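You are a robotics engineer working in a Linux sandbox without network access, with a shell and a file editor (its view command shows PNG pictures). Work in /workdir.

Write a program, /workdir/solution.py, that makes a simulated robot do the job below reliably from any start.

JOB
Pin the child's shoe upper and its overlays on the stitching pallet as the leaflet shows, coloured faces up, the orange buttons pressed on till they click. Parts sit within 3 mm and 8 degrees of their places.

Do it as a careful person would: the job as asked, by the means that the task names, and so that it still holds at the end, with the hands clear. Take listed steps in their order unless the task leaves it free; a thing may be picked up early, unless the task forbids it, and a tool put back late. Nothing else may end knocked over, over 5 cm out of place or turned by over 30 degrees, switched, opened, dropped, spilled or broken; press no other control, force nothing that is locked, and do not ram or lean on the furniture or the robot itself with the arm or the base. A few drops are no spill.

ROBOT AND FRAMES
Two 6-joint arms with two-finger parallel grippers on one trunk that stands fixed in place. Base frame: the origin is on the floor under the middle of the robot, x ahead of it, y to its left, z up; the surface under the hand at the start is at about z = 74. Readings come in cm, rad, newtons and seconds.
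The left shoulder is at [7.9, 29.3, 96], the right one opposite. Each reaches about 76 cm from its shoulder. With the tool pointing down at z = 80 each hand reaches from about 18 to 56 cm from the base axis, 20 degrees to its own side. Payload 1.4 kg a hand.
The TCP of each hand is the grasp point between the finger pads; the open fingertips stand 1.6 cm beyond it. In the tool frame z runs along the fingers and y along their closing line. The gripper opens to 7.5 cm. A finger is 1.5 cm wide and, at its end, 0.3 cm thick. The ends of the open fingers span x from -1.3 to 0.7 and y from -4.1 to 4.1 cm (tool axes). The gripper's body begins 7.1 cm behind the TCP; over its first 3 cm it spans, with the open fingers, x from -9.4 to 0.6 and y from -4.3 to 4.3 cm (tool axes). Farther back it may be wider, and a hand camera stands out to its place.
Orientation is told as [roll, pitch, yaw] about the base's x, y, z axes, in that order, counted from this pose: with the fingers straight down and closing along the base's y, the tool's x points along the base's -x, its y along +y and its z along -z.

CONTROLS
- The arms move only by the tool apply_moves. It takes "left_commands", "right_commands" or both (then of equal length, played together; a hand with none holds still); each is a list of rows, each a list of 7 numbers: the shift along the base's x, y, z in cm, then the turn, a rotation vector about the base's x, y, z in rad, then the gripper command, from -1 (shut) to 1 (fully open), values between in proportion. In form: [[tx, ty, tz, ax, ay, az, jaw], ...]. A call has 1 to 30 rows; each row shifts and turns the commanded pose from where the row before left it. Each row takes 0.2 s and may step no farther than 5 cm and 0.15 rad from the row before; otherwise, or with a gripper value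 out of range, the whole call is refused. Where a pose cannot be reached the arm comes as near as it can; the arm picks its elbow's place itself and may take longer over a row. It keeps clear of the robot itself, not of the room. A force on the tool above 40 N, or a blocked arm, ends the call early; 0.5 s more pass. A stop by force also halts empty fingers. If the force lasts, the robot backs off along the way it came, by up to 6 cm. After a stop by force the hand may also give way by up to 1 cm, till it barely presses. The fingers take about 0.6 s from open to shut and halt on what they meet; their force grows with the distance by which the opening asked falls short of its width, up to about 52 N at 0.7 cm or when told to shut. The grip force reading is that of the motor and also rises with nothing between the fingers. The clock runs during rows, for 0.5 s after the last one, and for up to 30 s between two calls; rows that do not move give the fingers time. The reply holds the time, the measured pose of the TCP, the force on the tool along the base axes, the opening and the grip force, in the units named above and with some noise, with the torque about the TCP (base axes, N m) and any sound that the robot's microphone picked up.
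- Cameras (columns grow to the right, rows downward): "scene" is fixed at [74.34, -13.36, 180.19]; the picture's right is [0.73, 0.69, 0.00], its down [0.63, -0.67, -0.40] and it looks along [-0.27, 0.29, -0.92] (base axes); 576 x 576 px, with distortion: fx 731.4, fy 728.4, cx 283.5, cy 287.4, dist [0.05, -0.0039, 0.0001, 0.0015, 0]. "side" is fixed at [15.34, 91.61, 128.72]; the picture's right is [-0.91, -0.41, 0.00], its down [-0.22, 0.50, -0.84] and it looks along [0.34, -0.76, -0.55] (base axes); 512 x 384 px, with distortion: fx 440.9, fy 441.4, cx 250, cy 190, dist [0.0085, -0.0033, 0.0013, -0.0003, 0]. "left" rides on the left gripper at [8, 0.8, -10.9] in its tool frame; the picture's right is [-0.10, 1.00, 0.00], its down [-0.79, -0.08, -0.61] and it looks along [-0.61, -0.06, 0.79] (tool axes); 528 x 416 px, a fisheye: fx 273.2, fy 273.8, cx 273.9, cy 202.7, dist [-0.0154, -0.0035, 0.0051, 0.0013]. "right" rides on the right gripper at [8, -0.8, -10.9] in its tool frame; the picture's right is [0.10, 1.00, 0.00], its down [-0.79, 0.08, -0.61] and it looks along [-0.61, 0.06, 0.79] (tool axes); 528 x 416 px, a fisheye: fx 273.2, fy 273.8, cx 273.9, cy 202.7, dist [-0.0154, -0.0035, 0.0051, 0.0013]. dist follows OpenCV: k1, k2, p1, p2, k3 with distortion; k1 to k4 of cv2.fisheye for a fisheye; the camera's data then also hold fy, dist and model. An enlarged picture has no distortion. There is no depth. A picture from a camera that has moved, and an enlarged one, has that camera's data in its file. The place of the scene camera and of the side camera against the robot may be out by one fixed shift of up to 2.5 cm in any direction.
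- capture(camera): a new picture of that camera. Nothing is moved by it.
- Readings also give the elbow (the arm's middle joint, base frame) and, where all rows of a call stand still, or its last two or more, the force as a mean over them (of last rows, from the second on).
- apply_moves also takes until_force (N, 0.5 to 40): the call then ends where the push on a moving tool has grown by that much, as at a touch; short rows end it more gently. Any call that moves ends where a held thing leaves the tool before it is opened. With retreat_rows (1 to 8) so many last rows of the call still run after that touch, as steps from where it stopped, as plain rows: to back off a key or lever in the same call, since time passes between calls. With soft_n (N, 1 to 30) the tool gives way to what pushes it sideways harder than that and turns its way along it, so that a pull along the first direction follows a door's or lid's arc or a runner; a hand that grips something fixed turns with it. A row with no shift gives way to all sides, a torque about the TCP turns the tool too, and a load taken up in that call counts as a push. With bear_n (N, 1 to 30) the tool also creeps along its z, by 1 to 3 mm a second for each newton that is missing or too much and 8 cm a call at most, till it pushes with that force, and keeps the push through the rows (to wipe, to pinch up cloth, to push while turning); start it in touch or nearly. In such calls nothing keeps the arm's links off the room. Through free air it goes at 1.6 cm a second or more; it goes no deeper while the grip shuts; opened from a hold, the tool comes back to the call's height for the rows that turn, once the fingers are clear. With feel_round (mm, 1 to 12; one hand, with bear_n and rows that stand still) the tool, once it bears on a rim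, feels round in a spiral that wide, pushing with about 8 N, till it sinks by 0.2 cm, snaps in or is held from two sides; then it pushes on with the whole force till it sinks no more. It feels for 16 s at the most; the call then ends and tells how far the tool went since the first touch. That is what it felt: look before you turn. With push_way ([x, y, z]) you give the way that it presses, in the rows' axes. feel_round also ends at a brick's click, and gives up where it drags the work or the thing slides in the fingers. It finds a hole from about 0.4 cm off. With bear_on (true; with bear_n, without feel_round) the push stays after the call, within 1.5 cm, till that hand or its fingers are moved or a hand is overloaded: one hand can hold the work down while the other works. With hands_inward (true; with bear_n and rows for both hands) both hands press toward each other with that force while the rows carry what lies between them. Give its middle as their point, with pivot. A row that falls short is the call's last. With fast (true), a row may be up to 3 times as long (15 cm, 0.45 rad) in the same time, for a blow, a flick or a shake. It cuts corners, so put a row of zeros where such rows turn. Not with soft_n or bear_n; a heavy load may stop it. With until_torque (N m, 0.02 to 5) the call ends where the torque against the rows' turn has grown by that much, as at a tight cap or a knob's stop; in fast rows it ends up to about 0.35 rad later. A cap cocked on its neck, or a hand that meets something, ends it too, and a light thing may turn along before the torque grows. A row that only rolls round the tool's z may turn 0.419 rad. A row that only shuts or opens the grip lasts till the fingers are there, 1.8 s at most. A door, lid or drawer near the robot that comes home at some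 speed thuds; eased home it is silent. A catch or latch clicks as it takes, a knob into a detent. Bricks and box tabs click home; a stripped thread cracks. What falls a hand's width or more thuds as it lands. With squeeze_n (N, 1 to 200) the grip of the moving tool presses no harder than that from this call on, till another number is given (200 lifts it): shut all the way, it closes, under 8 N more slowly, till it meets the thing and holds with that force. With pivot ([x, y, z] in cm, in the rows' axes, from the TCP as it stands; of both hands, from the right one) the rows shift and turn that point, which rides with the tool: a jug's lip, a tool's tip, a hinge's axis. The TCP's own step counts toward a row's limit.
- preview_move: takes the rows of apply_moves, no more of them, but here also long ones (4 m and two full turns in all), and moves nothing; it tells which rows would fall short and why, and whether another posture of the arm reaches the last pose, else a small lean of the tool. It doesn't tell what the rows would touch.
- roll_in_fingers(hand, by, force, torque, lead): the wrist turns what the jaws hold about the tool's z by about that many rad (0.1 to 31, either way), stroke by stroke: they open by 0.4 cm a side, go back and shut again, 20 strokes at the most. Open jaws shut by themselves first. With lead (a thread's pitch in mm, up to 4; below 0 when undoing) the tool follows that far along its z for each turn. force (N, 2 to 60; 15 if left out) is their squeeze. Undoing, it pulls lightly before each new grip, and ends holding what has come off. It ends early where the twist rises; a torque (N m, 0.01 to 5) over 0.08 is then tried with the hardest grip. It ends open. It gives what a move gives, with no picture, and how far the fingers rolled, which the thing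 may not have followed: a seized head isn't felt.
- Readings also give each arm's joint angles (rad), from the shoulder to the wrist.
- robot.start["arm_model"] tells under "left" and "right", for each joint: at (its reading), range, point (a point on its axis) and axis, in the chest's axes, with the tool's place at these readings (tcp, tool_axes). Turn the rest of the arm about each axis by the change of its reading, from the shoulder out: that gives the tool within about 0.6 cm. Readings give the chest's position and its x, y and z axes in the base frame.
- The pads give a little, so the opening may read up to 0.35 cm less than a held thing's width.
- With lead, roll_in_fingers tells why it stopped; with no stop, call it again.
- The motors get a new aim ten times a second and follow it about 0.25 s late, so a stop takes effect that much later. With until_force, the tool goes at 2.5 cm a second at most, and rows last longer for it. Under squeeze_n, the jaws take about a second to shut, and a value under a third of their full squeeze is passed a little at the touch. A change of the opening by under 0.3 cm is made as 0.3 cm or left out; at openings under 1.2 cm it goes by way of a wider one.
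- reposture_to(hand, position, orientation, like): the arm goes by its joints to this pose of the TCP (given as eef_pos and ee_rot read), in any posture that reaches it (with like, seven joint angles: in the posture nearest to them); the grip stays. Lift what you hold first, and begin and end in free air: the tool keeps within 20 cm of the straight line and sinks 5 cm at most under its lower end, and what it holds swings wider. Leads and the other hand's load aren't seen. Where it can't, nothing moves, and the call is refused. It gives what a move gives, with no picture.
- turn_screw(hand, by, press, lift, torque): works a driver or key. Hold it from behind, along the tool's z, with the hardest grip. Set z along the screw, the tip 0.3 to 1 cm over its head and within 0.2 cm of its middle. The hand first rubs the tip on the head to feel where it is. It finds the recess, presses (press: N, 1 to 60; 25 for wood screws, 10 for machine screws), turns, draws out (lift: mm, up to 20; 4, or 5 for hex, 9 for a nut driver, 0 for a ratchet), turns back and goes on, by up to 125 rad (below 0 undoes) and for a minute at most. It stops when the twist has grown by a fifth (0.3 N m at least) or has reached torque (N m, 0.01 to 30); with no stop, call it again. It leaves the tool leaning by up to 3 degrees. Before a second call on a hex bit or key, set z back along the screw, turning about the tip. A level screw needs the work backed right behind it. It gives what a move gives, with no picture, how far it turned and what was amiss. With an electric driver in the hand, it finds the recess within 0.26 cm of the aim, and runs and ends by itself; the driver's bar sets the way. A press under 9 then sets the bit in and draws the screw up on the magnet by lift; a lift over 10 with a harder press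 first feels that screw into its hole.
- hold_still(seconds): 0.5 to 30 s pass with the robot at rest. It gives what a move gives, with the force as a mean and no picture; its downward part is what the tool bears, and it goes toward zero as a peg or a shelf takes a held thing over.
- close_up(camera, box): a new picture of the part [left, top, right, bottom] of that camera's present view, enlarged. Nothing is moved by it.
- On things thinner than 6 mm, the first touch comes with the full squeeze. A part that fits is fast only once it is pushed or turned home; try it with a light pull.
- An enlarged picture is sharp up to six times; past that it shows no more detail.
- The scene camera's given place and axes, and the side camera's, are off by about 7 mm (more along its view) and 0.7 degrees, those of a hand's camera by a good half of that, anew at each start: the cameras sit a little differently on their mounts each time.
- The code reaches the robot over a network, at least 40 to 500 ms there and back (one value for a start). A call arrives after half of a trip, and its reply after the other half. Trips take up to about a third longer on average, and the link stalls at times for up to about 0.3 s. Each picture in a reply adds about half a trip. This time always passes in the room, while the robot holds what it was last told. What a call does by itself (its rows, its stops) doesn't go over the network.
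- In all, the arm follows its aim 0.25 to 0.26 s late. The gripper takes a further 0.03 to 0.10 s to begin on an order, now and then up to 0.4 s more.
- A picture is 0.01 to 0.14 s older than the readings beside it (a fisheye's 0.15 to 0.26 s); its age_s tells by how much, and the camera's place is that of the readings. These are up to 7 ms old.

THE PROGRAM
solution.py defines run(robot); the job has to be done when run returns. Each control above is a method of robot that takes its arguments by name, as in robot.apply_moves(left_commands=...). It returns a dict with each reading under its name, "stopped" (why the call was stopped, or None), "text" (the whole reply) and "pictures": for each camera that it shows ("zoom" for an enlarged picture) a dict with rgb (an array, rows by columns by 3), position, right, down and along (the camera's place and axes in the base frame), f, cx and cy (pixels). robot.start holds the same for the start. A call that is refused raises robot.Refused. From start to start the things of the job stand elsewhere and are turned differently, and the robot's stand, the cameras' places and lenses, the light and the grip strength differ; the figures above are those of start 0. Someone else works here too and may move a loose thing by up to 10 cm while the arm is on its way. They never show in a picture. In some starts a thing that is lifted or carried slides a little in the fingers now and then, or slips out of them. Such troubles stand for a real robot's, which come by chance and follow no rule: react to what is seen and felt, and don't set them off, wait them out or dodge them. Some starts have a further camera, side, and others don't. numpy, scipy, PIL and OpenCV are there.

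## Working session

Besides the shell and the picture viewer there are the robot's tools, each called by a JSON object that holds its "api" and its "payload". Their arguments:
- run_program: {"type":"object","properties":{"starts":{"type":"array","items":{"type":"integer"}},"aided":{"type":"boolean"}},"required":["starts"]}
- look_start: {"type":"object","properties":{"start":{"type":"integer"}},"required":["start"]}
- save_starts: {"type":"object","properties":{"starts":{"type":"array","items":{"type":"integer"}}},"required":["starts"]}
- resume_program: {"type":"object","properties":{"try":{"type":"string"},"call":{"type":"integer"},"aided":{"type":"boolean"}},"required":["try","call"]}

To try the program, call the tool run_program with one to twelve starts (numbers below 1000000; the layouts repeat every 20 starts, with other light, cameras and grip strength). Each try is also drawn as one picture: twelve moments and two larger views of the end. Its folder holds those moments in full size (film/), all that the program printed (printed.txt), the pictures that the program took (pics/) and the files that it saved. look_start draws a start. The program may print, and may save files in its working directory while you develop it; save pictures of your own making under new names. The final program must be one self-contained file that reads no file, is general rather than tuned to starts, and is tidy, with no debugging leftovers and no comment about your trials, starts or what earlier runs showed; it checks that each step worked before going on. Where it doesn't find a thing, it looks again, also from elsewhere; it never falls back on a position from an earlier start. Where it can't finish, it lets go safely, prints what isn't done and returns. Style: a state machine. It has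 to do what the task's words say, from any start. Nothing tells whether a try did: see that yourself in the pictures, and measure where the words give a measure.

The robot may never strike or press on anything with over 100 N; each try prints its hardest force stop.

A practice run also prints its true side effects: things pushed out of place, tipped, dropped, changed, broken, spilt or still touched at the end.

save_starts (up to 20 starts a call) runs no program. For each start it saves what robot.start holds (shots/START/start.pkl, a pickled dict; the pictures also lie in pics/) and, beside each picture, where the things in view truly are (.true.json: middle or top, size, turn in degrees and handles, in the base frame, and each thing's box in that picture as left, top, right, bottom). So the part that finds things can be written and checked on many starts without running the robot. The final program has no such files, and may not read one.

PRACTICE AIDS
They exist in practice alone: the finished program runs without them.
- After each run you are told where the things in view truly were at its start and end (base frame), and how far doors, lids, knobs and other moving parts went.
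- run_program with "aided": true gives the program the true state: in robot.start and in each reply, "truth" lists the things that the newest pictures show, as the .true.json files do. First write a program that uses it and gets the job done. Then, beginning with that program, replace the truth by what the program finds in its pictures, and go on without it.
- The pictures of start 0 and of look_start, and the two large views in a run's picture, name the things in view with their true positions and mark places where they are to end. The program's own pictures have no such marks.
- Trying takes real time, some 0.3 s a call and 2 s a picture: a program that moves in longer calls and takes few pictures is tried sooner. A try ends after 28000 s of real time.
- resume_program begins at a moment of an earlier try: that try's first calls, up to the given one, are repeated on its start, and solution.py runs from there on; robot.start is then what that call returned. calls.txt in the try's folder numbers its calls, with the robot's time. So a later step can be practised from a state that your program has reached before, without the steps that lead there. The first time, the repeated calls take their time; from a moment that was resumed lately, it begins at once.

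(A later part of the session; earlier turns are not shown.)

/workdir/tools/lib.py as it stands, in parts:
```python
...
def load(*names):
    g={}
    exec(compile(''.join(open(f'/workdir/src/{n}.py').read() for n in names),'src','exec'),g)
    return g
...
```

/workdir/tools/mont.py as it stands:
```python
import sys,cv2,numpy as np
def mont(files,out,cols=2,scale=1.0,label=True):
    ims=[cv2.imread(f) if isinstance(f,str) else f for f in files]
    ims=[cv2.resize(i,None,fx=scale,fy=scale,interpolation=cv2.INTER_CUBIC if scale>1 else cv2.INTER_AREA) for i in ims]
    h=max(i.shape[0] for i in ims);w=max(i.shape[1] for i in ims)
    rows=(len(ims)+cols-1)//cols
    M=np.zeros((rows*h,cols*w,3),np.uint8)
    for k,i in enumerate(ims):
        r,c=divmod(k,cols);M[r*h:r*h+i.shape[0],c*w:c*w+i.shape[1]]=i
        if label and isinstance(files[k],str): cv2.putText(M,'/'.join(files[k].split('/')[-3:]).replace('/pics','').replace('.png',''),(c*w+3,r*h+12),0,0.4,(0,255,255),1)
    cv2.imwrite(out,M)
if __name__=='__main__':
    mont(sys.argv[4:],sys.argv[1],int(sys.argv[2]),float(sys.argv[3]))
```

```bash
cd /workdir && cat src/plan.py src/job.py src/dev.py tools/build.sh tools/lib.py
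```

```text
# ---------------------------------------------------------------- choosing an arm and a grip

def seat_between(first, second, z, turned=0.0):
    along = PINS[second] - PINS[first]
    return flat_pose(*(PINS[first] + along / 2), z, math.atan2(along[1], along[0]) + turned)


LAYER = VAMP.thick + PANEL.thick
STAGES = [(VAMP, [flat_pose(0, 0, VAMP.thick, 0)]),
          (TOE_CAP, [flat_pose(*PINS[0], LAYER, 0)]),
          (EYESTAY, [seat_between(3, 5, LAYER), seat_between(4, 6, LAYER)]),
          (PANEL, [seat_between(7, 9, LAYER, -math.pi / 2), seat_between(8, 10, LAYER, -math.pi / 2)]),
          (BUTTON, [flat_pose(*PINS[k], LAYER + BUTTON.thick, 0) for k in (0, 9, 10)])]
LEANS = {0: 0.0, 10: 0.2, 20: 0.8, 28: 2.0, 36: 4.5}
HOVER = 6.0


class Hold:
    """One way for one hand to pinch a kind of thing; `tool` is the tool's pose in the thing's frame."""

    def __init__(self, hand, kind, grip, flip, lean):
        middle, heading, self.width, cost = grip
        self.hand, self.lean, self.cost = hand, lean, cost + LEANS[lean]
        self.dip = {VAMP: 0.55, BUTTON: 0.9}.get(kind, 0.45)
        yaw = math.radians(heading - 90 + 180 * flip)
        R = tool_turn(yaw, math.radians(lean))
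        ahead = np.interp(lean, [0, 10, 20, 30, 40], [0.75, 0.7, 0.65, 0.55, 0.4] if kind is BUTTON else [0.7, 0.65, 0.45, 0.25, 0.1])
        corner = np.array([middle[0] - ahead * math.cos(yaw), middle[1] - ahead * math.sin(yaw), -self.dip])
        self.tool = pose(R, corner - R @ FINGER_CORNER)

    def strain(self, place):
        """A cost that grows as the arm nears its limits with the thing at this place."""
        T = place @ self.tool
        room = self.hand.room(T)
        if room > 0.4:
            room = min(room, self.hand.room(raised(T, HOVER)) + 0.3)
        return 4 / room if room > 0.4 else math.inf


def holds_of(hands, kind):
    return [Hold(hand, kind, grip, flip, lean) for hand in hands for grip in kind.grips for flip in (0, 1) for lean in LEANS]


def turned_alike(kind, place):
    """The poses in which a thing looks just as it does at this place."""
    count = min(kind.symmetry, 12)
    return [place @ flat_pose(0, 0, 0, 2 * math.pi * k / count) for k in range(count)]


# ---------------------------------------------------------------- the job

TABLE = 74.0
TOP = {PALLET: 1.0, VAMP: 2.1, TOE_CAP: 1.8, EYESTAY: 1.8, PANEL: 1.8, BUTTON: 1.3}
LOOSE = [0.7, 0.7, 0.7, 0.05, 0.05, 0.1]
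VAMP_ON_PALLET = Edge(VAMP.outline, VAMP.thick, VAMP.thick, dark, 0.6, VAMP.contrast)


def apart(a, b):
    return np.linalg.norm((a - b)[:2, 3])


def nearest_alike(kind, place, like):
    if kind is BUTTON:
        return place @ flat_pose(0, 0, 0, yaw_of(inverse(place) @ like))
    return min(turned_alike(kind, place), key=lambda T: abs(yaw_of(inverse(T) @ like)))


class Job:
    def __init__(self, robot):
        self.robot = robot
        self.hands = [Hand(robot, side) for side in ("left", "right")]
        self.parked = set()
        self.table, self.scene_shift = TABLE, np.zeros(3)
        self.pallet, self.loose = None, {}
        self.pinned = []
        self.holds = {kind: holds_of(self.hands, kind) for kind, _ in STAGES}

    def run(self):
        state = self.survey
        while state:
            say(state.__name__)
            state = state()

    def park(self, hand):
        if hand not in self.parked:
            heading = math.copysign(1.45, hand.chain.base[1])
            spot = hand.chain.base + 27 * np.array([math.cos(heading), math.sin(heading), 0])
            hand.go(pose(tool_turn(0.6 * heading, 0), (*spot[:2], self.table + 23)),
                    [raised(hand.tool, self.table + 14 - hand.tool[2, 3])] if hand.tool[2, 3] < self.table + 13 else [], 4.5)
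            self.parked.add(hand)

    def use(self, hand):
        for other in self.hands:
            if other is not hand:
                self.park(other)
        self.parked.discard(hand)
        self.hand = hand

    def candidates(self, view, camera, kind, middle, span, count, least=0.6):
        fits = [Fit([view], kind.marks, inverse(camera) @ T, LOOSE, 0.7) for T in search(view, camera, kind, middle, span, count)]
        kept = []
        for fit in sorted(fits, key=Fit.share, reverse=True):
            if fit.share() > least and all(np.linalg.norm((fit.pose - k.pose)[:3, 3]) > 2.6 or kind is BUTTON for k in kept):
                kept.append(fit)
        return kept

    def survey(self):
        for hand in self.hands:
            self.park(hand)
        view = View(self.robot.capture(camera="scene")["pictures"]["scene"])
        camera = shifted(view.place, self.scene_shift)
        for kind, count in [(PALLET, 1)] + [(kind, len(seats)) for kind, seats in STAGES]:
            middle = (46, 10, self.table + TOP[kind])
            fits = [Fit([view], kind.marks, inverse(camera) @ T, [0.5, 0.5, 0.02, 0.002, 0.002, 0.1], 0.7)
                    for T in search(view, camera, kind, middle, (26, 48), count + (3 if kind is BUTTON else 0))]
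            fits = sorted(fits, key=Fit.share, reverse=True)[:count]
            self.loose[kind] = [camera @ fit.pose for fit in fits]
            say(kind.name, [(T[:2, 3].round(1), round(f.share(), 2)) for T, f in zip(self.loose[kind], fits)])
        self.pallet = self.loose.pop(PALLET)[0]
        return self.study

    def find_pallet(self, views):
        hand = self.hand
        inner = VAMP_ON_PALLET if self.pinned else PRINTED_LINE
        fit = Fit(views[:1], PALLET.marks, inverse(hand.camera) @ self.pallet, LOOSE, 1.0)
        if fit.share() < 0.6:
            found = self.candidates(views[0], hand.camera, PALLET, self.pallet[:3, 3], 14, 3, 0.5)
            if not found:
                return None
            fit = found[0]
        best = max((Fit(views[:1], [inner], T, [0.2, 0.2, 0.2, 0.005, 0.005, 0.01], 0.3) for T in turned_alike(PALLET, fit.pose)), key=Fit.share)
        marks = [PALLET.edge, PIN_TIPS] + ([] if self.pinned else [PRINTED_LINE])
        fit = Fit(views, marks, best.guess, [0.3, 0.3, 0.3, 0.02, 0.02, 0.02], 0.2)
        hand.take_as_level(fit)
        self.pallet = hand.camera @ fit.pose
        say(" pallet", self.pallet[:3, 3], "inner %.2f" % best.share(), [fit.agreeing([m]) for m in marks], "doubt %.3f" % fit.doubt((0, 0, 1)), fit=fit)
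        return fit

    def study(self):
        hand = self.hands[0]
        self.use(hand)
        rough = self.pallet
        out = (rough[:3, 3] - hand.chain.base) * [1, 1, 0]
        spot = hand.chain.base + unit(out) * min(np.linalg.norm(out), 46)
        hand.go(pose(tool_turn(math.atan2(out[1], out[0]), 0.1), (*spot[:2], self.table + 12)), pace=4.5)
        hand.calibrate(hand.look())
        say(" mount", hand.calibrated, hand.mount[:3, 3])
        self.find_pallet([hand.look()])
        shift = (self.pallet - rough)[:3, 3]
        self.scene_shift = self.scene_shift + shift
        self.table = self.pallet[2, 3] - PALLET.thick
        self.loose = {kind: [shifted(T, shift) for T in places] for kind, places in self.loose.items()}
        return self.plan

    def plan(self):
        for kind, seats in STAGES:
            free = [seat for seat in seats if not any(seat is taken for taken in self.pinned)]
            if not free:
                continue
            options = []
            for k, place in enumerate(self.loose[kind]):
                for hold in self.holds[kind]:
                    cost = hold.cost + hold.strain(place)
                    if cost < math.inf:
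                        options += [(cost + hold.strain(self.pallet @ T), k, hold, seat, T) for seat in free for T in turned_alike(kind, seat)]
            cost, k, self.hold, self.seat, self.target = min(options, key=lambda o: o[0], default=(math.inf, 0, 0, 0, 0))
            if cost == math.inf:
                say("skip", kind.name)
                self.pinned.append(free[0])
                return self.plan
            self.kind, self.place = kind, self.loose[kind].pop(k)
            say(kind.name, self.hold.hand.side, "lean", self.hold.lean, "cost %.1f" % cost, self.hold.tool[:2, 3])
            return self.reach
        return self.finish

    def outline(self, T, margin=0.0):
        points = spread(self.kind.outline, 0.3)[0]
        return carry(T, at_height(points, 0)), carry(T, at_height(points, -self.kind.thick))

    def track(self, guess, within=0.5, slack=LOOSE):
        hand, kind = self.hand, self.kind
        wide = hand.look()
        fit = Fit([wide], kind.marks, inverse(hand.camera) @ guess, slack, within)
        views = [wide, hand.zoom(wide, np.vstack(self.outline(fit.pose)))]
        fit.refine(views, kind.marks, 0.15)
        T = hand.camera @ fit.pose
        say(" part", T[:3, 3], "tilt", np.degrees(T[:2, 2]).round(1), "moved", (T - guess)[:3, 3], [fit.agreeing([m]) for m in kind.marks], "doubt %.3f" % fit.doubt((0, 0, 0)), fit=fit)
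        return fit, views

    def reach(self):
        hand, kind = self.hold.hand, self.kind
        self.use(hand)
        hand.jaw = 1.0
        hand.travel(raised(self.place @ self.hold.tool, HOVER), self.table + 11, 4.5)
        wide = hand.look()
        if not hand.calibrated:
            hand.calibrate(wide)
            say(" mount", hand.calibrated, hand.mount[:3, 3])
            wide = hand.look()
        found = self.candidates(wide, hand.camera, kind, self.place[:3, 3], 13, 4)
        if not found:
            say("not found")
            return self.finish
        place = min((hand.camera @ fit.pose for fit in found), key=lambda T: apart(T, self.place))
        say(" found off", (place - self.place)[:3, 3])
        self.place = nearest_alike(kind, place, self.place)
        return self.pinch

    def pinch(self):
        hand, hold = self.hand, self.hold
        hand.jaw = min(1.0, 2 * (hold.width + 1.6) / OPEN - 1)
        for _ in range(3):
            hand.go(raised(self.place @ hold.tool, hold.dip + 0.7), within=0.15)
            fit, _ = self.track(self.place)
            self.place = nearest_alike(self.kind, hand.camera @ fit.pose, self.place)
            if apart(self.place @ hold.tool, hand.tool) < 0.3:
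                break
        hand.go(self.place @ hold.tool, pace=0.6, within=0.08)
        say(" at grip", (hand.tool - self.place @ hold.tool)[:3, 3], hand.reply[hand.side + "_force"])
        self.held = inverse(hand.tool) @ self.place
        hand.open_to(0, squeeze=20)
        say(" gap", hand.gap, hand.reply[hand.side + "_finger_force"], "width", hold.width)
        hand.go(raised(hand.tool, 3), pace=1.0)
        fit, _ = self.track(hand.tool @ self.held, 0.7, [0.5, 0.5, 0.5, 0.15, 0.15, 0.2])
        self.held = hand.mount @ fit.pose
        if fit.share() < 0.5:
            say("not held")
            return self.finish
        return self.carry

    def above_seat(self, height):
        """The tool pose that has the held thing's underside this far above the pins' tips."""
        seat = self.pallet @ self.target
        if self.kind is BUTTON:
            seat = nearest_alike(BUTTON, seat, seat @ self.hold.tool @ self.held)
        return raised(seat, PIN_HEIGHT + self.kind.thick + height - self.target[2, 3]) @ inverse(self.held)

    def watch(self):
        hand = self.hand
        fit, views = self.track(hand.tool @ self.held, 0.4, [0.3, 0.3, 0.3, 0.1, 0.1, 0.1])
        self.held = hand.mount @ fit.pose
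        views = [view.copy() for view in views]
        for view in views:
            for outline in self.outline(fit.pose):
                view.hide(outline, 0.08)
        self.find_pallet(views)
        return self.offsets(hand.tool @ self.held)

    def offsets(self, place):
        holes = at_height(self.kind.holes, -self.kind.thick)
        now = carry(inverse(self.pallet) @ place, holes)
        miss = (now - carry(self.target, holes))[:, :2]
        say(" miss", miss[np.argmax(np.linalg.norm(miss, axis=1))], "mean", miss.mean(axis=0), "z", now[:, 2].min().round(2), now[:, 2].max().round(2))
        return np.linalg.norm(miss, axis=1).max(), now[:, 2]

    def carry(self):
        self.hand.travel(self.above_seat(2.5), self.table + 9, 2.5)
        return self.align

    def align(self):
        hand = self.hand
        for _ in range(8):
            miss, heights = self.watch()
            if miss < 0.07 and heights.min() < PIN_HEIGHT + 0.45:
                break
            hand.go(self.above_seat(0.25 if heights.min() < PIN_HEIGHT + 1.5 else 0.8), pace=1.0, within=0.04)
        return self.lower

    def lower(self):
        hand = self.hand
        hand.move(self.above_seat(-0.55), pace=0.3)
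        say(" force", hand.reply[hand.side + "_force"], hand.reply["stopped"], (hand.tool - self.above_seat(-0.55))[:3, 3])
        miss, heights = self.watch()
        if self.kind is BUTTON:
            for depth in (-0.9, -1.3, -1.7):
                hand.move(self.above_seat(depth), pace=0.3)
                say(" press", depth, hand.reply[hand.side + "_force"], (hand.tool - self.above_seat(0))[:3, 3], [l for l in hand.reply["text"].split("\n") if "ound" in l or "click" in l], hand.reply["stopped"])
            hand.move(self.above_seat(-0.6), pace=0.5)
        return self.release

    def release(self):
        hand = self.hand
        hand.open_to(self.hold.width + 0.8)
        hand.go(raised(hand.tool, 3), pace=1.5)
        fit, views = self.track(self.pallet @ self.target)
        self.pinned.append(self.seat)
        self.find_pallet(views)
        self.offsets(hand.camera @ fit.pose)
        return self.plan

    def finish(self):
        for hand in self.hands:
            self.park(hand)


def run(robot):
    Job(robot).run()


import pickle, time, traceback
np.set_printoptions(precision=2, suppress=True, linewidth=200)
DEV = {"log": [], "t": 0.0, "lines": [], "hook": None}
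def say(*a, fit=None):
    line = "%3d %5.1f " % (len(DEV["log"]), DEV["t"]) + " ".join(str(x) for x in a)
    DEV["lines"].append(line)
    if DEV["hook"]: DEV["hook"](line, fit)
class Recorder:
    def __init__(s, robot):
        s._r = robot; s.Refused = robot.Refused; s.start = robot.start
        DEV["start"] = s._pack(robot.start)
    def _pack(s, r):
        r = dict(r)
        r["pictures"] = {k: dict(p, rgb=cv2.imencode(".png", p["rgb"])[1]) for k, p in r.get("pictures", {}).items()}
        return r
    def __getattr__(s, name):
        def call(**k):
            r = getattr(s._r, name)(**k)
            DEV["t"] = r.get("t", DEV["t"]); DEV["log"].append((name, k, s._pack(r)))
            return r
        return call
_run = run
def run(robot):
    try:
        _run(Recorder(robot))
    except Exception:
        traceback.print_exc(); say(traceback.format_exc())
    finally:
        pickle.dump((DEV["start"], DEV["log"]), open("rec.pkl", "wb"))
        open("trace.txt", "w").write("\n".join(DEV["lines"]) + "\n")
#!/bin/bash
cd /workdir; cat src/kin.py src/vision.py src/shapes.py src/hand.py src/plan.py src/job.py src/dev.py "$@" > solution.py; python3 -m py_compile solution.py && python3 -c "exec(open('solution.py').read())"
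import sys,pickle,glob,os,json,time
import numpy as np
np.set_printoptions(precision=3,suppress=True,linewidth=170)
def load(*names):
    g={}
    exec(compile(''.join(open(f'/workdir/src/{n}.py').read() for n in names),'src','exec'),g)
    return g
def draw(g,fits,v=None,scale=1):
    import cv2
    if not isinstance(fits,list): fits=[fits]
    if v is None: v=fits[0].matches[0][1].view
    im=np.uint8(np.clip(v.rgb*np.where(v.hidden[...,None]>0,0.75,1)+np.where(v.hidden[...,None]>0,[0,0,30],0),0,255))[...,::-1]
    im=cv2.resize(im,None,fx=scale,fy=scale,interpolation=cv2.INTER_CUBIC)
    for fit in fits:
      for mark,m in fit.matches:
        if not len(m.points) or m.view.rgb is not v.rgb: continue
        for p,r in zip(v.project(g['carry'](fit.pose,m.points)),m.misses(fit.pose)):
            cv2.circle(im,tuple(np.int32(((p+.5)*scale-.5)*16)),14,(0,255,255) if abs(r)<1.3 else (255,0,255),-1,cv2.LINE_AA,4)
    return im
```

View /workdir/start0/pics/000_scene.png

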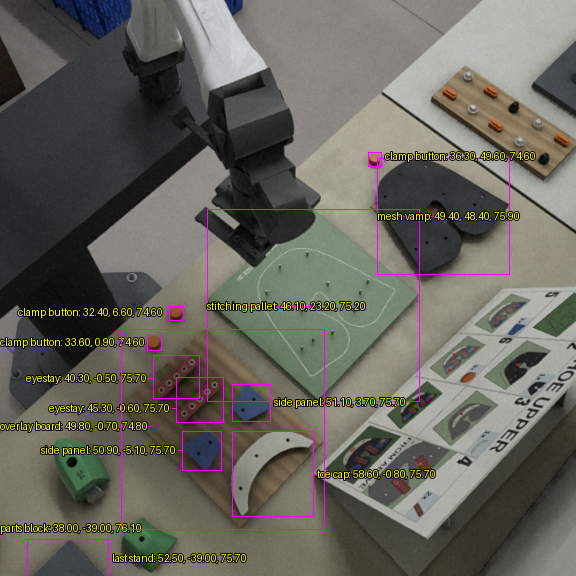

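```bash
cd /workdir && cat runs/007_start9/trace.txt | cut -c1-190 | head -120; cat tools/plan1.py; cat tools/pics.py; nproc; free -g
```

```text
  0   0.0 survey
  3   7.1 pallet [(array([43.4,  5.5]), 0.65)]
  3   7.1 vamp [(array([40.2, 29.8]), 0.47)]
  3   7.1 toe cap [(array([ 47.3, -19.5]), 0.96)]
  3   7.1 eyestay [(array([ 30.5, -20.3]), 0.96), (array([ 35.5, -20. ]), 0.95)]
  3   7.1 side panel [(array([ 41.4, -24.1]), 0.96), (array([ 41. , -15.4]), 0.96)]
  3   7.1 button [(array([26.3, 21.3]), 0.96), (array([28.2, -5.1]), 0.87), (array([55. , 20.9]), 0.6)]
  3   7.1 study
  6  16.2  mount True [  8.06   0.11 -10.94]
  7  16.2  pallet [43.77  5.86 75.2 ] inner 0.98 [(78, 78), (20, 22), (195, 195)] doubt 0.011
  7  16.2 plan
  7  16.2 vamp left lean 10 cost 1.2 [-4.5   0.04]
  7  16.2 reach
  9  20.6  found off [ 0.24  1.1  -0.27]
  9  20.6 pinch
 12  22.3  part [40.74 31.22 76.06] tilt [-0.8 -1.2] moved [-0.06  0.    0.04] [(166, 172)] doubt 0.008
 16  27.3  at grip [-0.26 -0.07 -0.07] [-0.3, -0.2, -0.2]
 17  28.8  gap 6.61 16.9 width 6.76
 20  30.3  part [40.65 31.15 79.13] tilt [-0.7 -1.2] moved [-0.33 -0.08 -0.09] [(148, 149)] doubt 0.010
 20  30.3 carry
 21  34.5 align
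 23  34.5  part [43.73  5.8  79.51] tilt [0.2 0.1] moved [-0. -0.  0.] [(143, 149)] doubt 0.011
 23  34.5  pallet [43.85  5.66 75.17] inner 0.43 [(77, 77), (0, 0), (6, 6)] doubt 0.023
 23  34.5  miss [-0.13 -0.12] mean [-0.12 -0.11] z 3.88 4.05
 29  39.0  part [43.98  5.58 77.88] tilt [-0.2  0.2] moved [-0.  0. -0.] [(141, 149)] doubt 0.011
 29  39.0  pallet [43.81  5.63 75.22] inner 0.67 [(83, 83), (0, 0), (30, 30)] doubt 0.013
 29  39.0  miss [0.04 0.18] mean [0.04 0.17] z 2.23 2.26
 35  43.9  part [43.84  5.75 77.15] tilt [-0.1 -0. ] moved [ 0. -0.  0.] [(142, 149)] doubt 0.010
 35  43.9  pallet [43.87  5.7  75.2 ] inner 0.60 [(89, 89), (0, 0), (10, 11)] doubt 0.014
 35  43.9  miss [-0.08 -0.07] mean [-0.06 -0.04] z 1.53 1.55
 41  48.2  part [43.84  5.67 77.12] tilt [ 0.1 -0.1] moved [0. 0. 0.] [(130, 149)] doubt 0.012
 41  48.2  pallet [43.8   5.58 75.2 ] inner 0.60 [(90, 90), (0, 0), (13, 13)] doubt 0.014
 41  48.2  miss [-0.1   0.05] mean [-0.09  0.04] z 1.5 1.53
 47  52.6  part [43.65  5.61 77.17] tilt [0. 0.] moved [ 0. -0. -0.] [(140, 149)] doubt 0.010
 47  52.6  pallet [43.81  5.59 75.21] inner 0.56 [(90, 90), (0, 0), (10, 10)] doubt 0.015
 47  52.6  miss [-0.01 -0.17] mean [-0.02 -0.16] z 1.55 1.56
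 53  57.0  part [43.9   5.52 77.35] tilt [ 0.1 -0. ] moved [-0.    0.   -0.01] [(137, 149)] doubt 0.011
 53  57.0  pallet [43.79  5.63 75.18] inner 0.69 [(86, 86), (0, 0), (31, 31)] doubt 0.012
 53  57.0  miss [0.12 0.11] mean [0.11 0.11] z 1.77 1.78
 59  61.3  part [43.75  5.56 77.3 ] tilt [0.1 0. ] moved [ 0. -0.  0.] [(139, 149)] doubt 0.011
 59  61.3  pallet [43.79  5.58 75.21] inner 0.60 [(89, 89), (0, 0), (10, 10)] doubt 0.014
 59  61.3  miss [ 0.03 -0.05] mean [ 0.02 -0.05] z 1.67 1.7
 59  61.3 lower
 60  63.8  force [-0.2, -0.2, -0.2] None [-0.04  0.01 -0.04]
 62  63.8  part [43.78  5.59 76.42] tilt [ 0.1 -0.1] moved [ 0.01 -0.    0.01] [(143, 149)] doubt 0.011
 62  63.8  pallet [43.82  5.62 75.16] inner 0.20 [(97, 97), (0, 0), (5, 12)] doubt 0.017
 62  63.8  miss [ 0.03 -0.04] mean [ 0.03 -0.04] z 0.84 0.88
 62  63.8 release
 66  66.7  part [43.79  5.6  75.58] tilt [-0.2  0. ] moved [-0.03 -0.02  0.02] [(180, 180)] doubt 0.010
 66  66.7  pallet [43.82  5.65 75.22] inner 0.96 [(113, 113), (42, 44)] doubt 0.007
 66  66.7  miss [ 0.06 -0.05] mean [ 0.05 -0.04] z -0.06 -0.03
 66  66.7 plan
 66  66.7 toe cap right lean 10 cost 1.6 [0.29 0.03]
 66  66.7 reach
 70  76.9  mount True [  8.43  -0.65 -11.28]
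 71  76.9  found off [ 0.6   0.5  -0.02]
 71  76.9 pinch
 75  81.7  part [ 47.97 -18.69  75.92] tilt [-2.  -1.2] moved [-0.26  0.01 -0.05] [(174, 191), (34, 36)] doubt 0.013
 79  86.3  at grip [-0.04 -0.14 -0.12] [0.7, -0.1, -1.7]
 80  88.3  gap 3.11 15.7 width 3.17
 83  89.6  part [ 48.   -18.99  78.89] tilt [-2.3 -0.7] moved [-0.08 -0.25  0.09] [(102, 125), (25, 31)] doubt 0.016
 83  89.6 carry
 84  93.9 align
 86  93.9  part [36.45  5.49 79.09] tilt [ 0.3 -0.1] moved [ 0.    0.01 -0.01] [(121, 125), (26, 31)] doubt 0.014
 86  93.9  pallet [43.24  7.08 75.31] inner 0.95 [(88, 89), (24, 24)] doubt 0.010
 86  93.9  miss [1.58 0.36] mean [1.57 0.36] z 3.35 3.72
 92  99.3  part [35.91  6.76 77.42] tilt [0.3 0.4] moved [ 0.   -0.    0.01] [(124, 125), (26, 30)] doubt 0.013
 92  99.3  pallet [43.24  7.03 75.33] inner 0.95 [(78, 79), (24, 24)] doubt 0.009
 92  99.3  miss [ 0.24 -0.17] mean [ 0.24 -0.14] z 1.85 1.94
 98 103.7  part [35.92  6.95 77.12] tilt [0.1 0.1] moved [-0.  0. -0.] [(124, 125), (25, 30)] doubt 0.013
 98 103.7  pallet [43.1   7.23 75.38] inner 0.95 [(62, 76), (16, 24)] doubt 0.013
 98 103.7  miss [0.2  0.01] mean [0.2  0.01] z 1.52 1.55
104 108.2  part [35.96  7.25 77.29] tilt [-0.1 -0.2] moved [0. 0. 0.] [(123, 125), (26, 30)] doubt 0.013
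104 108.2  pallet [43.13  7.19 75.42] inner 0.94 [(76, 77), (24, 24)] doubt 0.009
104 108.2  miss [-0.14  0.03] mean [-0.14  0.02] z 1.66 1.69
110 112.8  part [35.98  7.06 77.23] tilt [0.1 0.1] moved [ 0. -0.  0.] [(125, 125), (25, 29)] doubt 0.013
110 112.8  pallet [43.25  7.13 75.36] inner 0.95 [(76, 76), (22, 24)] doubt 0.009
110 112.8  miss [ 0.02 -0.09] mean [ 0.02 -0.07] z 1.66 1.68
116 117.7  part [36.2   7.17 77.39] tilt [-0.1 -0.2] moved [-0. -0.  0.] [(122, 125), (25, 30)] doubt 0.013
116 117.7  pallet [43.25  7.07 75.4 ] inner 0.92 [(77, 77), (24, 24)] doubt 0.009
116 117.7  miss [-0.15  0.15] mean [-0.15  0.14] z 1.77 1.81
122 122.4  part [36.    7.13 77.21] tilt [-0.1  0.1] moved [0. 0. 0.] [(124, 125), (24, 29)] doubt 0.013
122 122.4  pallet [43.14  7.21 75.38] inner 0.95 [(75, 75), (24, 24)] doubt 0.009
122 122.4  miss [0.01 0.05] mean [0.01 0.05] z 1.62 1.64
122 122.4 lower
123 125.3  force [-1.9, -2.1, 1.7] None [-0.1  -0.09 -0.  ]
125 125.3  part [35.85  7.05 76.4 ] tilt [ 0.  -0.1] moved [ 0.   -0.   -0.01] [(119, 125), (23, 30)] doubt 0.014
125 125.3  pallet [43.11  7.2  75.34] inner 0.96 [(74, 75), (22, 22)] doubt 0.009
125 125.3  miss [ 0.08 -0.07] mean [ 0.08 -0.07] z 0.85 0.88
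125 125.3 release
129 128.3  part [35.93  7.08 76.06] tilt [ 0.5 -0.3] moved [ 0.01 -0.05  0.12] [(176, 178), (31, 36)] doubt 0.017
129 128.3  pallet [43.16  7.16 75.44] inner 0.77 [(72, 72), (26, 34)] doubt 0.008
129 128.3  miss [-0.01 -0.08] mean [-0.01 -0.05] z 0.38 0.43
129 128.3 plan
129 128.3 eyestay right lean 20 cost 2.4 [-0.39  0.  ]
129 128.3 reach
131 131.7  found off [0.42 0.11 0.01]
131 131.7 pinch
135 134.8  part [ 36.25 -19.49  76.  ] tilt [-3.5  1.3] moved [-0.05  0.07  0.  ] [(202, 220), (109, 120)] doubt 0.013
138 138.9  at grip [-0.04  0.03  0.01] [1.4, -0.9, -0.2]
139 140.8  gap 1.72 15.9 width 1.8
142 142.4  part [ 36.28 -19.22  79.26] tilt [-0.2  1.4] moved [-0.04  0.17  0.01] [(96, 109), (109, 120)] doubt 0.015
142 142.4 carry
143 146.7 align
145 146.7  part [46.54  4.26 79.59] tilt [ 0.6 -0.8] moved [-0.03 -0.    0.02] [(92, 108), (113, 120)] doubt 0.014
145 146.7  pallet [43.43  7.   75.41] inner 0.84 [(59, 63), (15, 22)] doubt 0.015
145 146.7  miss [-0.04 -0.26] mean [-0.04 -0.26] z 3.94 4.01
151 151.7  part [46.87  4.08 77.67] tilt [-0.   0.4] moved [ 0. -0. -0.] [(91, 109), (114, 120)] doubt 0.015
151 151.7  pallet [43.52  7.01 75.48] inner 0.82 [(58, 58), (16, 20)] doubt 0.011
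151 151.7  miss [ 0.16 -0.01] mean [ 0.14 -0.01] z 1.99 1.99
157 156.5  part [46.76  4.1  77.16] tilt [0.2 0.1] moved [-0.    0.    0.01] [(94, 109), (117, 120)] doubt 0.014
157 156.5  pallet [43.47  7.04 75.46] inner 0.81 [(61, 61), (16, 20)] doubt 0.011
157 156.5  miss [ 0.18 -0.08] mean [ 0.16 -0.08] z 1.49 1.51
163 161.2  part [46.86  4.51 77.3 ] tilt [ 0.  -0.7] moved [-0.01  0.    0.01] [(90, 108), (117, 120)] doubt 0.015
163 161.2  pallet [43.39  7.13 75.47] inner 0.81 [(59, 59), (15, 20)] doubt 0.011
163 161.2  miss [-0.17  0.1 ] mean [-0.16  0.1 ] z 1.63 1.63
169 166.1  part [46.82  4.25 77.16] tilt [-0.1 -0. ] moved [ 0.  0. -0.] [(93, 108), (119, 120)] doubt 0.014
169 166.1  pallet [43.46  7.07 75.32] inner 0.82 [(56, 60), (14, 20)] doubt 0.012
169 166.1  miss [ 0.06 -0.01] mean [ 0.05 -0.01] z 1.63 1.64
169 166.1 lower
from lib import *
g=load('kin','vision','shapes','hand','plan'); globals().update(g)
names={'stitching pallet':PALLET,'mesh vamp':VAMP,'toe cap':TOE_CAP,'eyestay':EYESTAY,'side panel':PANEL,'clamp button':BUTTON}
def true_pose(t):
    k=names[t['name']]; yaw=np.radians(t['yaw']+(90 if k is EYESTAY else 0))
    c=(k.outline.min(0)+k.outline.max(0))/2
    return flat_pose(*t['centre'][:2],75 if k is PALLET else t['foot_top_z'][1],yaw)@pose(p=(-c[0],-c[1],0))
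class R: pass
if __name__=='__main__':
  for s in range(20):
    r=R(); r.start=pickle.load(open(f'shots/{s}/start.pkl','rb')); tr=json.load(open(f'shots/{s}/pics/000_scene.true.json'))['things']
    hands=[Hand(r,k) for k in('left','right')]
    th=[(names[t['name']],true_pose(t)) for t in tr if t['name'] in names]
    pal=[p for k,p in th if k is PALLET][0]
    out=[]
    for kind,seats in STAGES:
        H=holds_of(hands,kind); src=[p for k,p in th if k is kind]; seats=list(seats)
        while src:
            A=np.array([[h.cost+h.strain(p) for h in H] for p in src])
            B=np.array([[min(h.strain(T) for T in turned_alike(kind,pal@q)) if np.isfinite(A[:,i]).any() else np.inf for i,h in enumerate(H)] for q in seats])
            C=A[:,None]+B[None]; i,j,k=np.unravel_index(np.argmin(C),C.shape)
            out.append('%s:%s%d/%.1f'%(kind.name[:2],H[k].hand.side[0],H[k].lean,C[i,j,k]) if np.isfinite(C[i,j,k]) else kind.name[:2]+':---(%d)'%np.isfinite(A[i]).any())
            src.pop(i); seats.pop(j)
    print(s,'(%.0f,%.0f)'%tuple(pal[:2,3]),' '.join(out))
from lib import *
import cv2
from mont import mont
st,log=pickle.load(open(f'runs/{sys.argv[1]}/rec.pkl','rb'))
ims=[]
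for i in map(int,sys.argv[4:]):
    while not log[i-1][2].get('pictures'): i-=1
    im=cv2.imdecode(list(log[i-1][2]['pictures'].values())[0]['rgb'],1)[...,::-1].copy(); cv2.putText(im,str(i),(4,18),0,.6,(0,255,255),2); ims.append(im)
mont(ims,'/tmp/m.png',int(sys.argv[2]),float(sys.argv[3]))
2
               total        used        free      shared  buff/cache   available
Mem:               3           0           3           0           0           3
Swap:              0           0           0
```

```bash
cd /workdir && cat tools/bare1.py tools/surv1.py tools/mont.py; ls runs runs/007_start9; cat shots/0/pics/*scene*.true.json | head -c 2500
```

```text
from plan1 import *
from mont import mont
ims=[]
for s in map(int,sys.argv[1:]):
    st=pickle.load(open(f'shots/{s}/start.pkl','rb')); v=View(st['pictures']['scene'])
    T=search(v,v.place,PALLET,(46,10,75),(26,48),1)[0]
    t0=time.time()
    B=BareTable(v,v.place,74,carry(T,at_height(spread(PALLET.outline*1.13,1.0)[0],0)))
    sp=B.spots(TOE_CAP,74.2); print(s,len(sp),len(B.spots(PANEL,74.2)),'%.1f'%(time.time()-t0),end='; ')
    grid=B.CORNER+B.PITCH*np.dstack(np.indices(B.SHAPE))
    im=v.colours(v.project(carry(inverse(v.place),np.dstack([grid,np.full(B.SHAPE,74.)]))))
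    im[B.room>0]*=[.6,.8,1.6]
    im=np.uint8(np.clip(im,0,255))[::-1,::-1,::-1].copy(); cv2.putText(im,str(s),(5,20),0,.7,(0,255,255),2); ims.append(im)
mont(ims,'/tmp/m.png',5)
from lib import *
g=load('kin','vision','shapes'); globals().update(g)
names={'stitching pallet':PALLET,'mesh vamp':VAMP,'toe cap':TOE_CAP,'eyestay':EYESTAY,'side panel':PANEL,'clamp button':BUTTON}
H={PALLET:75,VAMP:76.1,TOE_CAP:75.8,EYESTAY:75.8,PANEL:75.8,BUTTON:75.3}
for s in map(int,sys.argv[1:]):
    st=pickle.load(open(f'shots/{s}/start.pkl','rb')); tr=json.load(open(f'shots/{s}/pics/000_scene.true.json'))['things']
    v=View(st['pictures']['scene'])
    for n,k in names.items():
        t0=time.time()
        c=search(v,v.place,k,(46,10,H[k]),(28,52),{BUTTON:10,EYESTAY:4,PANEL:4}.get(k,2))
        t1=time.time();out=[]
        for T in c:
            f=Fit([v],k.marks,inverse(v.place)@T,[.5,.5,.02,.002,.002,.1],0.7)
            W=v.place@f.pose
            d=min(np.hypot(*(np.array(t['centre'][:2])-W[:2,3])) for t in tr if t['name']==n)
            out.append('%s%.2f(%.0f,%.0f)'%('*' if d<4 else '',f.share(),W[0,3],W[1,3]))
        print(s,k.name,'%.1fs %.1fs'%(t1-t0,time.time()-t1),' '.join(out))
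import sys,cv2,numpy as np
def mont(files,out,cols=2,scale=1.0,label=True):
    ims=[cv2.imread(f) if isinstance(f,str) else f for f in files]
    ims=[cv2.resize(i,None,fx=scale,fy=scale,interpolation=cv2.INTER_CUBIC if scale>1 else cv2.INTER_AREA) for i in ims]
    h=max(i.shape[0] for i in ims);w=max(i.shape[1] for i in ims)
    rows=(len(ims)+cols-1)//cols
    M=np.zeros((rows*h,cols*w,3),np.uint8)
    for k,i in enumerate(ims):
        r,c=divmod(k,cols);M[r*h:r*h+i.shape[0],c*w:c*w+i.shape[1]]=i
        if label and isinstance(files[k],str): cv2.putText(M,'/'.join(files[k].split('/')[-3:]).replace('/pics','').replace('.png',''),(c*w+3,r*h+12),0,0.4,(0,255,255),1)
    cv2.imwrite(out,M)
if __name__=='__main__':
    mont(sys.argv[4:],sys.argv[1],int(sys.argv[2]),float(sys.argv[3]))
runs:
002_start0
003_start0
004_start2
004_start9
005_start4
006_start14
006_start26
006_start3
006_start45
006_start50
006_start8
007_start4
007_start9
008_start9

runs/007_start9:
calls.txt
film
film.png
pics
printed.txt
rec.pkl
solution.py
trace.txt
{"time_s": 0.0, "things": [{"name": "stitching pallet", "centre": [46.1, 23.2, 75.2], "size": [23.6, 23.6, 2.4], "yaw": -90.0, "tilt": 0, "foot_top_z": [74.0, 76.4], "box": [207, 209, 419, 401]}, {"name": "mesh vamp", "centre": [49.4, 48.4, 75.9], "size": [19.6, 18.5, 0.4], "yaw": -96.0, "tilt": 0, "foot_top_z": [75.7, 76.1], "box": [377, 158, 509, 274]}, {"name": "toe cap", "centre": [58.6, -0.8, 75.7], "size": [14.2, 5.9, 0.2], "yaw": -91.0, "tilt": 0, "foot_top_z": [75.6, 75.8], "box": [232, 431, 313, 516]}, {"name": "eyestay", "centre": [45.3, -0.6, 75.7], "size": [1.8, 8.2, 0.2], "yaw": -1.0, "tilt": 0, "foot_top_z": [75.6, 75.8], "box": [176, 377, 223, 422]}, {"name": "side panel", "centre": [51.1, 3.7, 75.7], "size": [4.2, 5.1, 0.2],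 "yaw": 89.0, "tilt": 0, "foot_top_z": [75.6, 75.8], "box": [232, 384, 270, 421]}, {"name": "eyestay", "centre": [40.3, -0.5, 75.7], "size": [1.8, 8.2, 0.2], "yaw": -1.0, "tilt": 0, "foot_top_z": [75.6, 75.8], "box": [153, 355, 199, 398]}, {"name": "side panel", "centre": [50.9, -5.1, 75.7], "size": [4.2, 5.1, 0.2], "yaw": -91.0, "tilt": 0, "foot_top_z": [75.6, 75.8], "box": [182, 431, 221, 470]}, {"name": "clamp button", "centre": [36.3, 49.6, 74.6], "size": [2.0, 2.0, 1.3], "yaw": 86.0, "tilt": 0, "foot_top_z": [74.0, 75.3], "box": [368, 152, 381, 166]}, {"name": "clamp button", "centre": [33.6, 0.9, 74.6], "size": [2.0, 2.0, 1.3], "yaw": -170.0, "tilt": 0, "foot_top_z": [74.0, 75.3], "box": [147, 335, 161, 350]}, {"name": "clamp button", "centre": [32.4, 6.6, 74.6], "size": [2.0, 2.0, 1.3], "yaw": -66.0, "tilt": 0, "foot_top_z": [74.0, 75.3], "box": [169, 306, 183, 320]}, {"name": "thumb screw", "centre": [38.0, -41.8, 77.3], "size": [2.6, 2.6, 5.0], "yaw": -90.0, "tilt": 0, "foot_top_z": [74.8, 79.8]}, {"name": "last thimble", "centre": [38.0, -36.2, 77.3], "size": [2.1, 2.0, 3.5], "yaw": -90.0, "tilt": 0, "foot_top_z": [75.6, 79.1]}, {"name": "parts block", "centre": [38.0, -39.0, 76.1], "size": [11.0, 4.4, 4.2], "yaw": -90.0, "tilt": 0, "foot_top_z": [74.0, 78.2], "box": [-11, 539, -1, 559]}, {"name": "last forepart", "centre": [45.5, -59.2, 76.2], "size": [8.3, 14.0, 4.3], "yaw": -86.0, "tilt": 0, "foot_top_z": [74.0, 78.3]}, {"name": "overlay board", "centre": [49.8, -0.7, 74.8], "size": [17.0, 25.0, 1.6], "yaw": -91.0, "tilt": 0, "foot_top_z": [74.0, 75.6], "box": [121, 329, 324, 529]}, {"name": "last stand", "centre": [52.5, -39.0, 75.7], "size": [12.0, 26.0, 3.4], "yaw": -180.0, "tilt": 0, "foot_top_z": [74.0,
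```

```bash
cd /workdir/tools && python3 bare1.py 0 1 2 3 4 5 6 7 8 9 10 11 12 13 14 15 16 17 18 19; python3 - <<'E'
import json
for s in range(20):
    tr=json.load(open(f'/workdir/shots/{s}/pics/000_scene.true.json'))['things']
    d={}
    for t in tr:
        if t['name'] in ('stitching pallet','mesh vamp','toe cap','clamp button','overlay board','side panel'): d.setdefault(t['name'],[]).append('(%.0f,%.0f%s)'%(t['centre'][0],t['centre'][1],'' if t['name'] in('clamp button','side panel') else ',%d'%t['yaw']))
    print(s,' '.join(k.split()[-1][:3]+''.join(v) for k,v in sorted(d.items())))
E
```

```text
0 but(36,50)(34,1)(32,7) vam(49,48,-96) boa(50,-1,-91) pan(51,4)(51,-5) pal(46,23,-90) cap(59,-1,-91)
1 but(38,2)(38,-5)(36,28) vam(50,34,-80) pan(53,-12)(53,-21) pal(54,6,-88) cap(60,-17,-92)
2 but(44,32)(33,35)(35,-1) vam(52,45,-87) pan(54,-4)(54,-13) pal(46,16,-84) cap(62,-8,-88)
3 but(41,42)(58,31)(35,7) vam(57,44,-105) pan(53,-3)(53,-12) pal(52,16,-88) cap(60,-8,-89)
4 but(35,33)(31,28)(30,9) vam(51,38,-83) boa(46,-14,-86) pan(47,-9)(48,-18) pal(45,12,-92) cap(55,-13,-86)
5 but(29,46)(24,41)(30,-7) vam(45,48,-95) pan(49,1)(50,-8) pal(41,23,-89) cap(57,-3,-85)
6 but(27,19)(25,-5)(59,8) vam(36,38,-92) pan(48,-9)(48,-18) pal(44,11,-89) cap(56,-13,-85)
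7 but(30,-12)(32,4)(33,-18) vam(47,30,-64) boa(51,-23,-86) pan(52,-19)(52,-28) pal(50,2,-97) cap(59,-23,-86)
8 but(58,43)(32,34)(54,40) vam(39,49,-106) pan(51,2)(51,-6) pal(49,21,-89) cap(58,-2,-90)
9 but(56,21)(27,22)(29,-5) vam(41,31,-83) boa(41,-20,-87) pan(42,-15)(42,-24) pal(44,6,-89) cap(49,-19,-87)
10 but(35,26)(33,37)(33,-16) vam(47,40,-95) pan(54,-8)(54,-16) pal(46,11,-90) cap(62,-11,-84)
11 but(39,39)(41,22)(38,11) vam(54,48,-88) boa(49,-2,-90) pan(50,2)(50,-7) pal(59,23,179) cap(57,-2,-90)
12 but(31,14)(32,21)(37,18) vam(52,41,-97) boa(50,-14,-89) pan(51,-10)(51,-18) pal(54,12,95) cap(59,-14,-89)
13 but(35,13)(35,3)(38,22) vam(55,29,-84) boa(55,-22,-86) pan(56,-18)(56,-27) pal(52,1,-85) cap(64,-22,-86)
14 but(32,12)(26,5)(27,30) vam(48,38,-63) boa(45,-11,-91) pan(46,-7)(46,-16) pal(48,12,-91) cap(54,-11,-91)
15 but(32,-8)(37,30)(33,-1) vam(54,38,-85) boa(52,-13,-89) pan(53,-8)(53,-17) pal(52,12,-94) cap(60,-12,-89)
16 but(37,19)(37,10)(38,24) vam(46,39,-74) boa(51,-13,-85) pan(52,-8)(53,-17) pal(53,11,-92) cap(60,-12,-85)
17 but(38,11)(37,23)(69,-2) vam(56,36,-83) pan(54,-12)(55,-20) pal(54,7,-90) cap(62,-15,-83)
18 but(32,43)(29,50)(29,1) vam(45,50,-90) pan(48,1)(48,-7) pal(41,22,-87) cap(56,-3,-93)
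19 but(52,46)(34,10)(36,20) vam(42,42,-87) boa(53,-8,-80) pan(53,-3)(55,-12) pal(54,17,-90) cap(62,-6,-80)Traceback (most recent call last):
  File "/workdir/tools/bare1.py", line 5, in <module>
    st=pickle.load(open(f'shots/{s}/start.pkl','rb')); v=View(st['pictures']['scene'])
                   ~~~~^^^^^^^^^^^^^^^^^^^^^^^^^^^^^
FileNotFoundError: [Errno 2] No such file or directory: 'shots/0/start.pkl'
```

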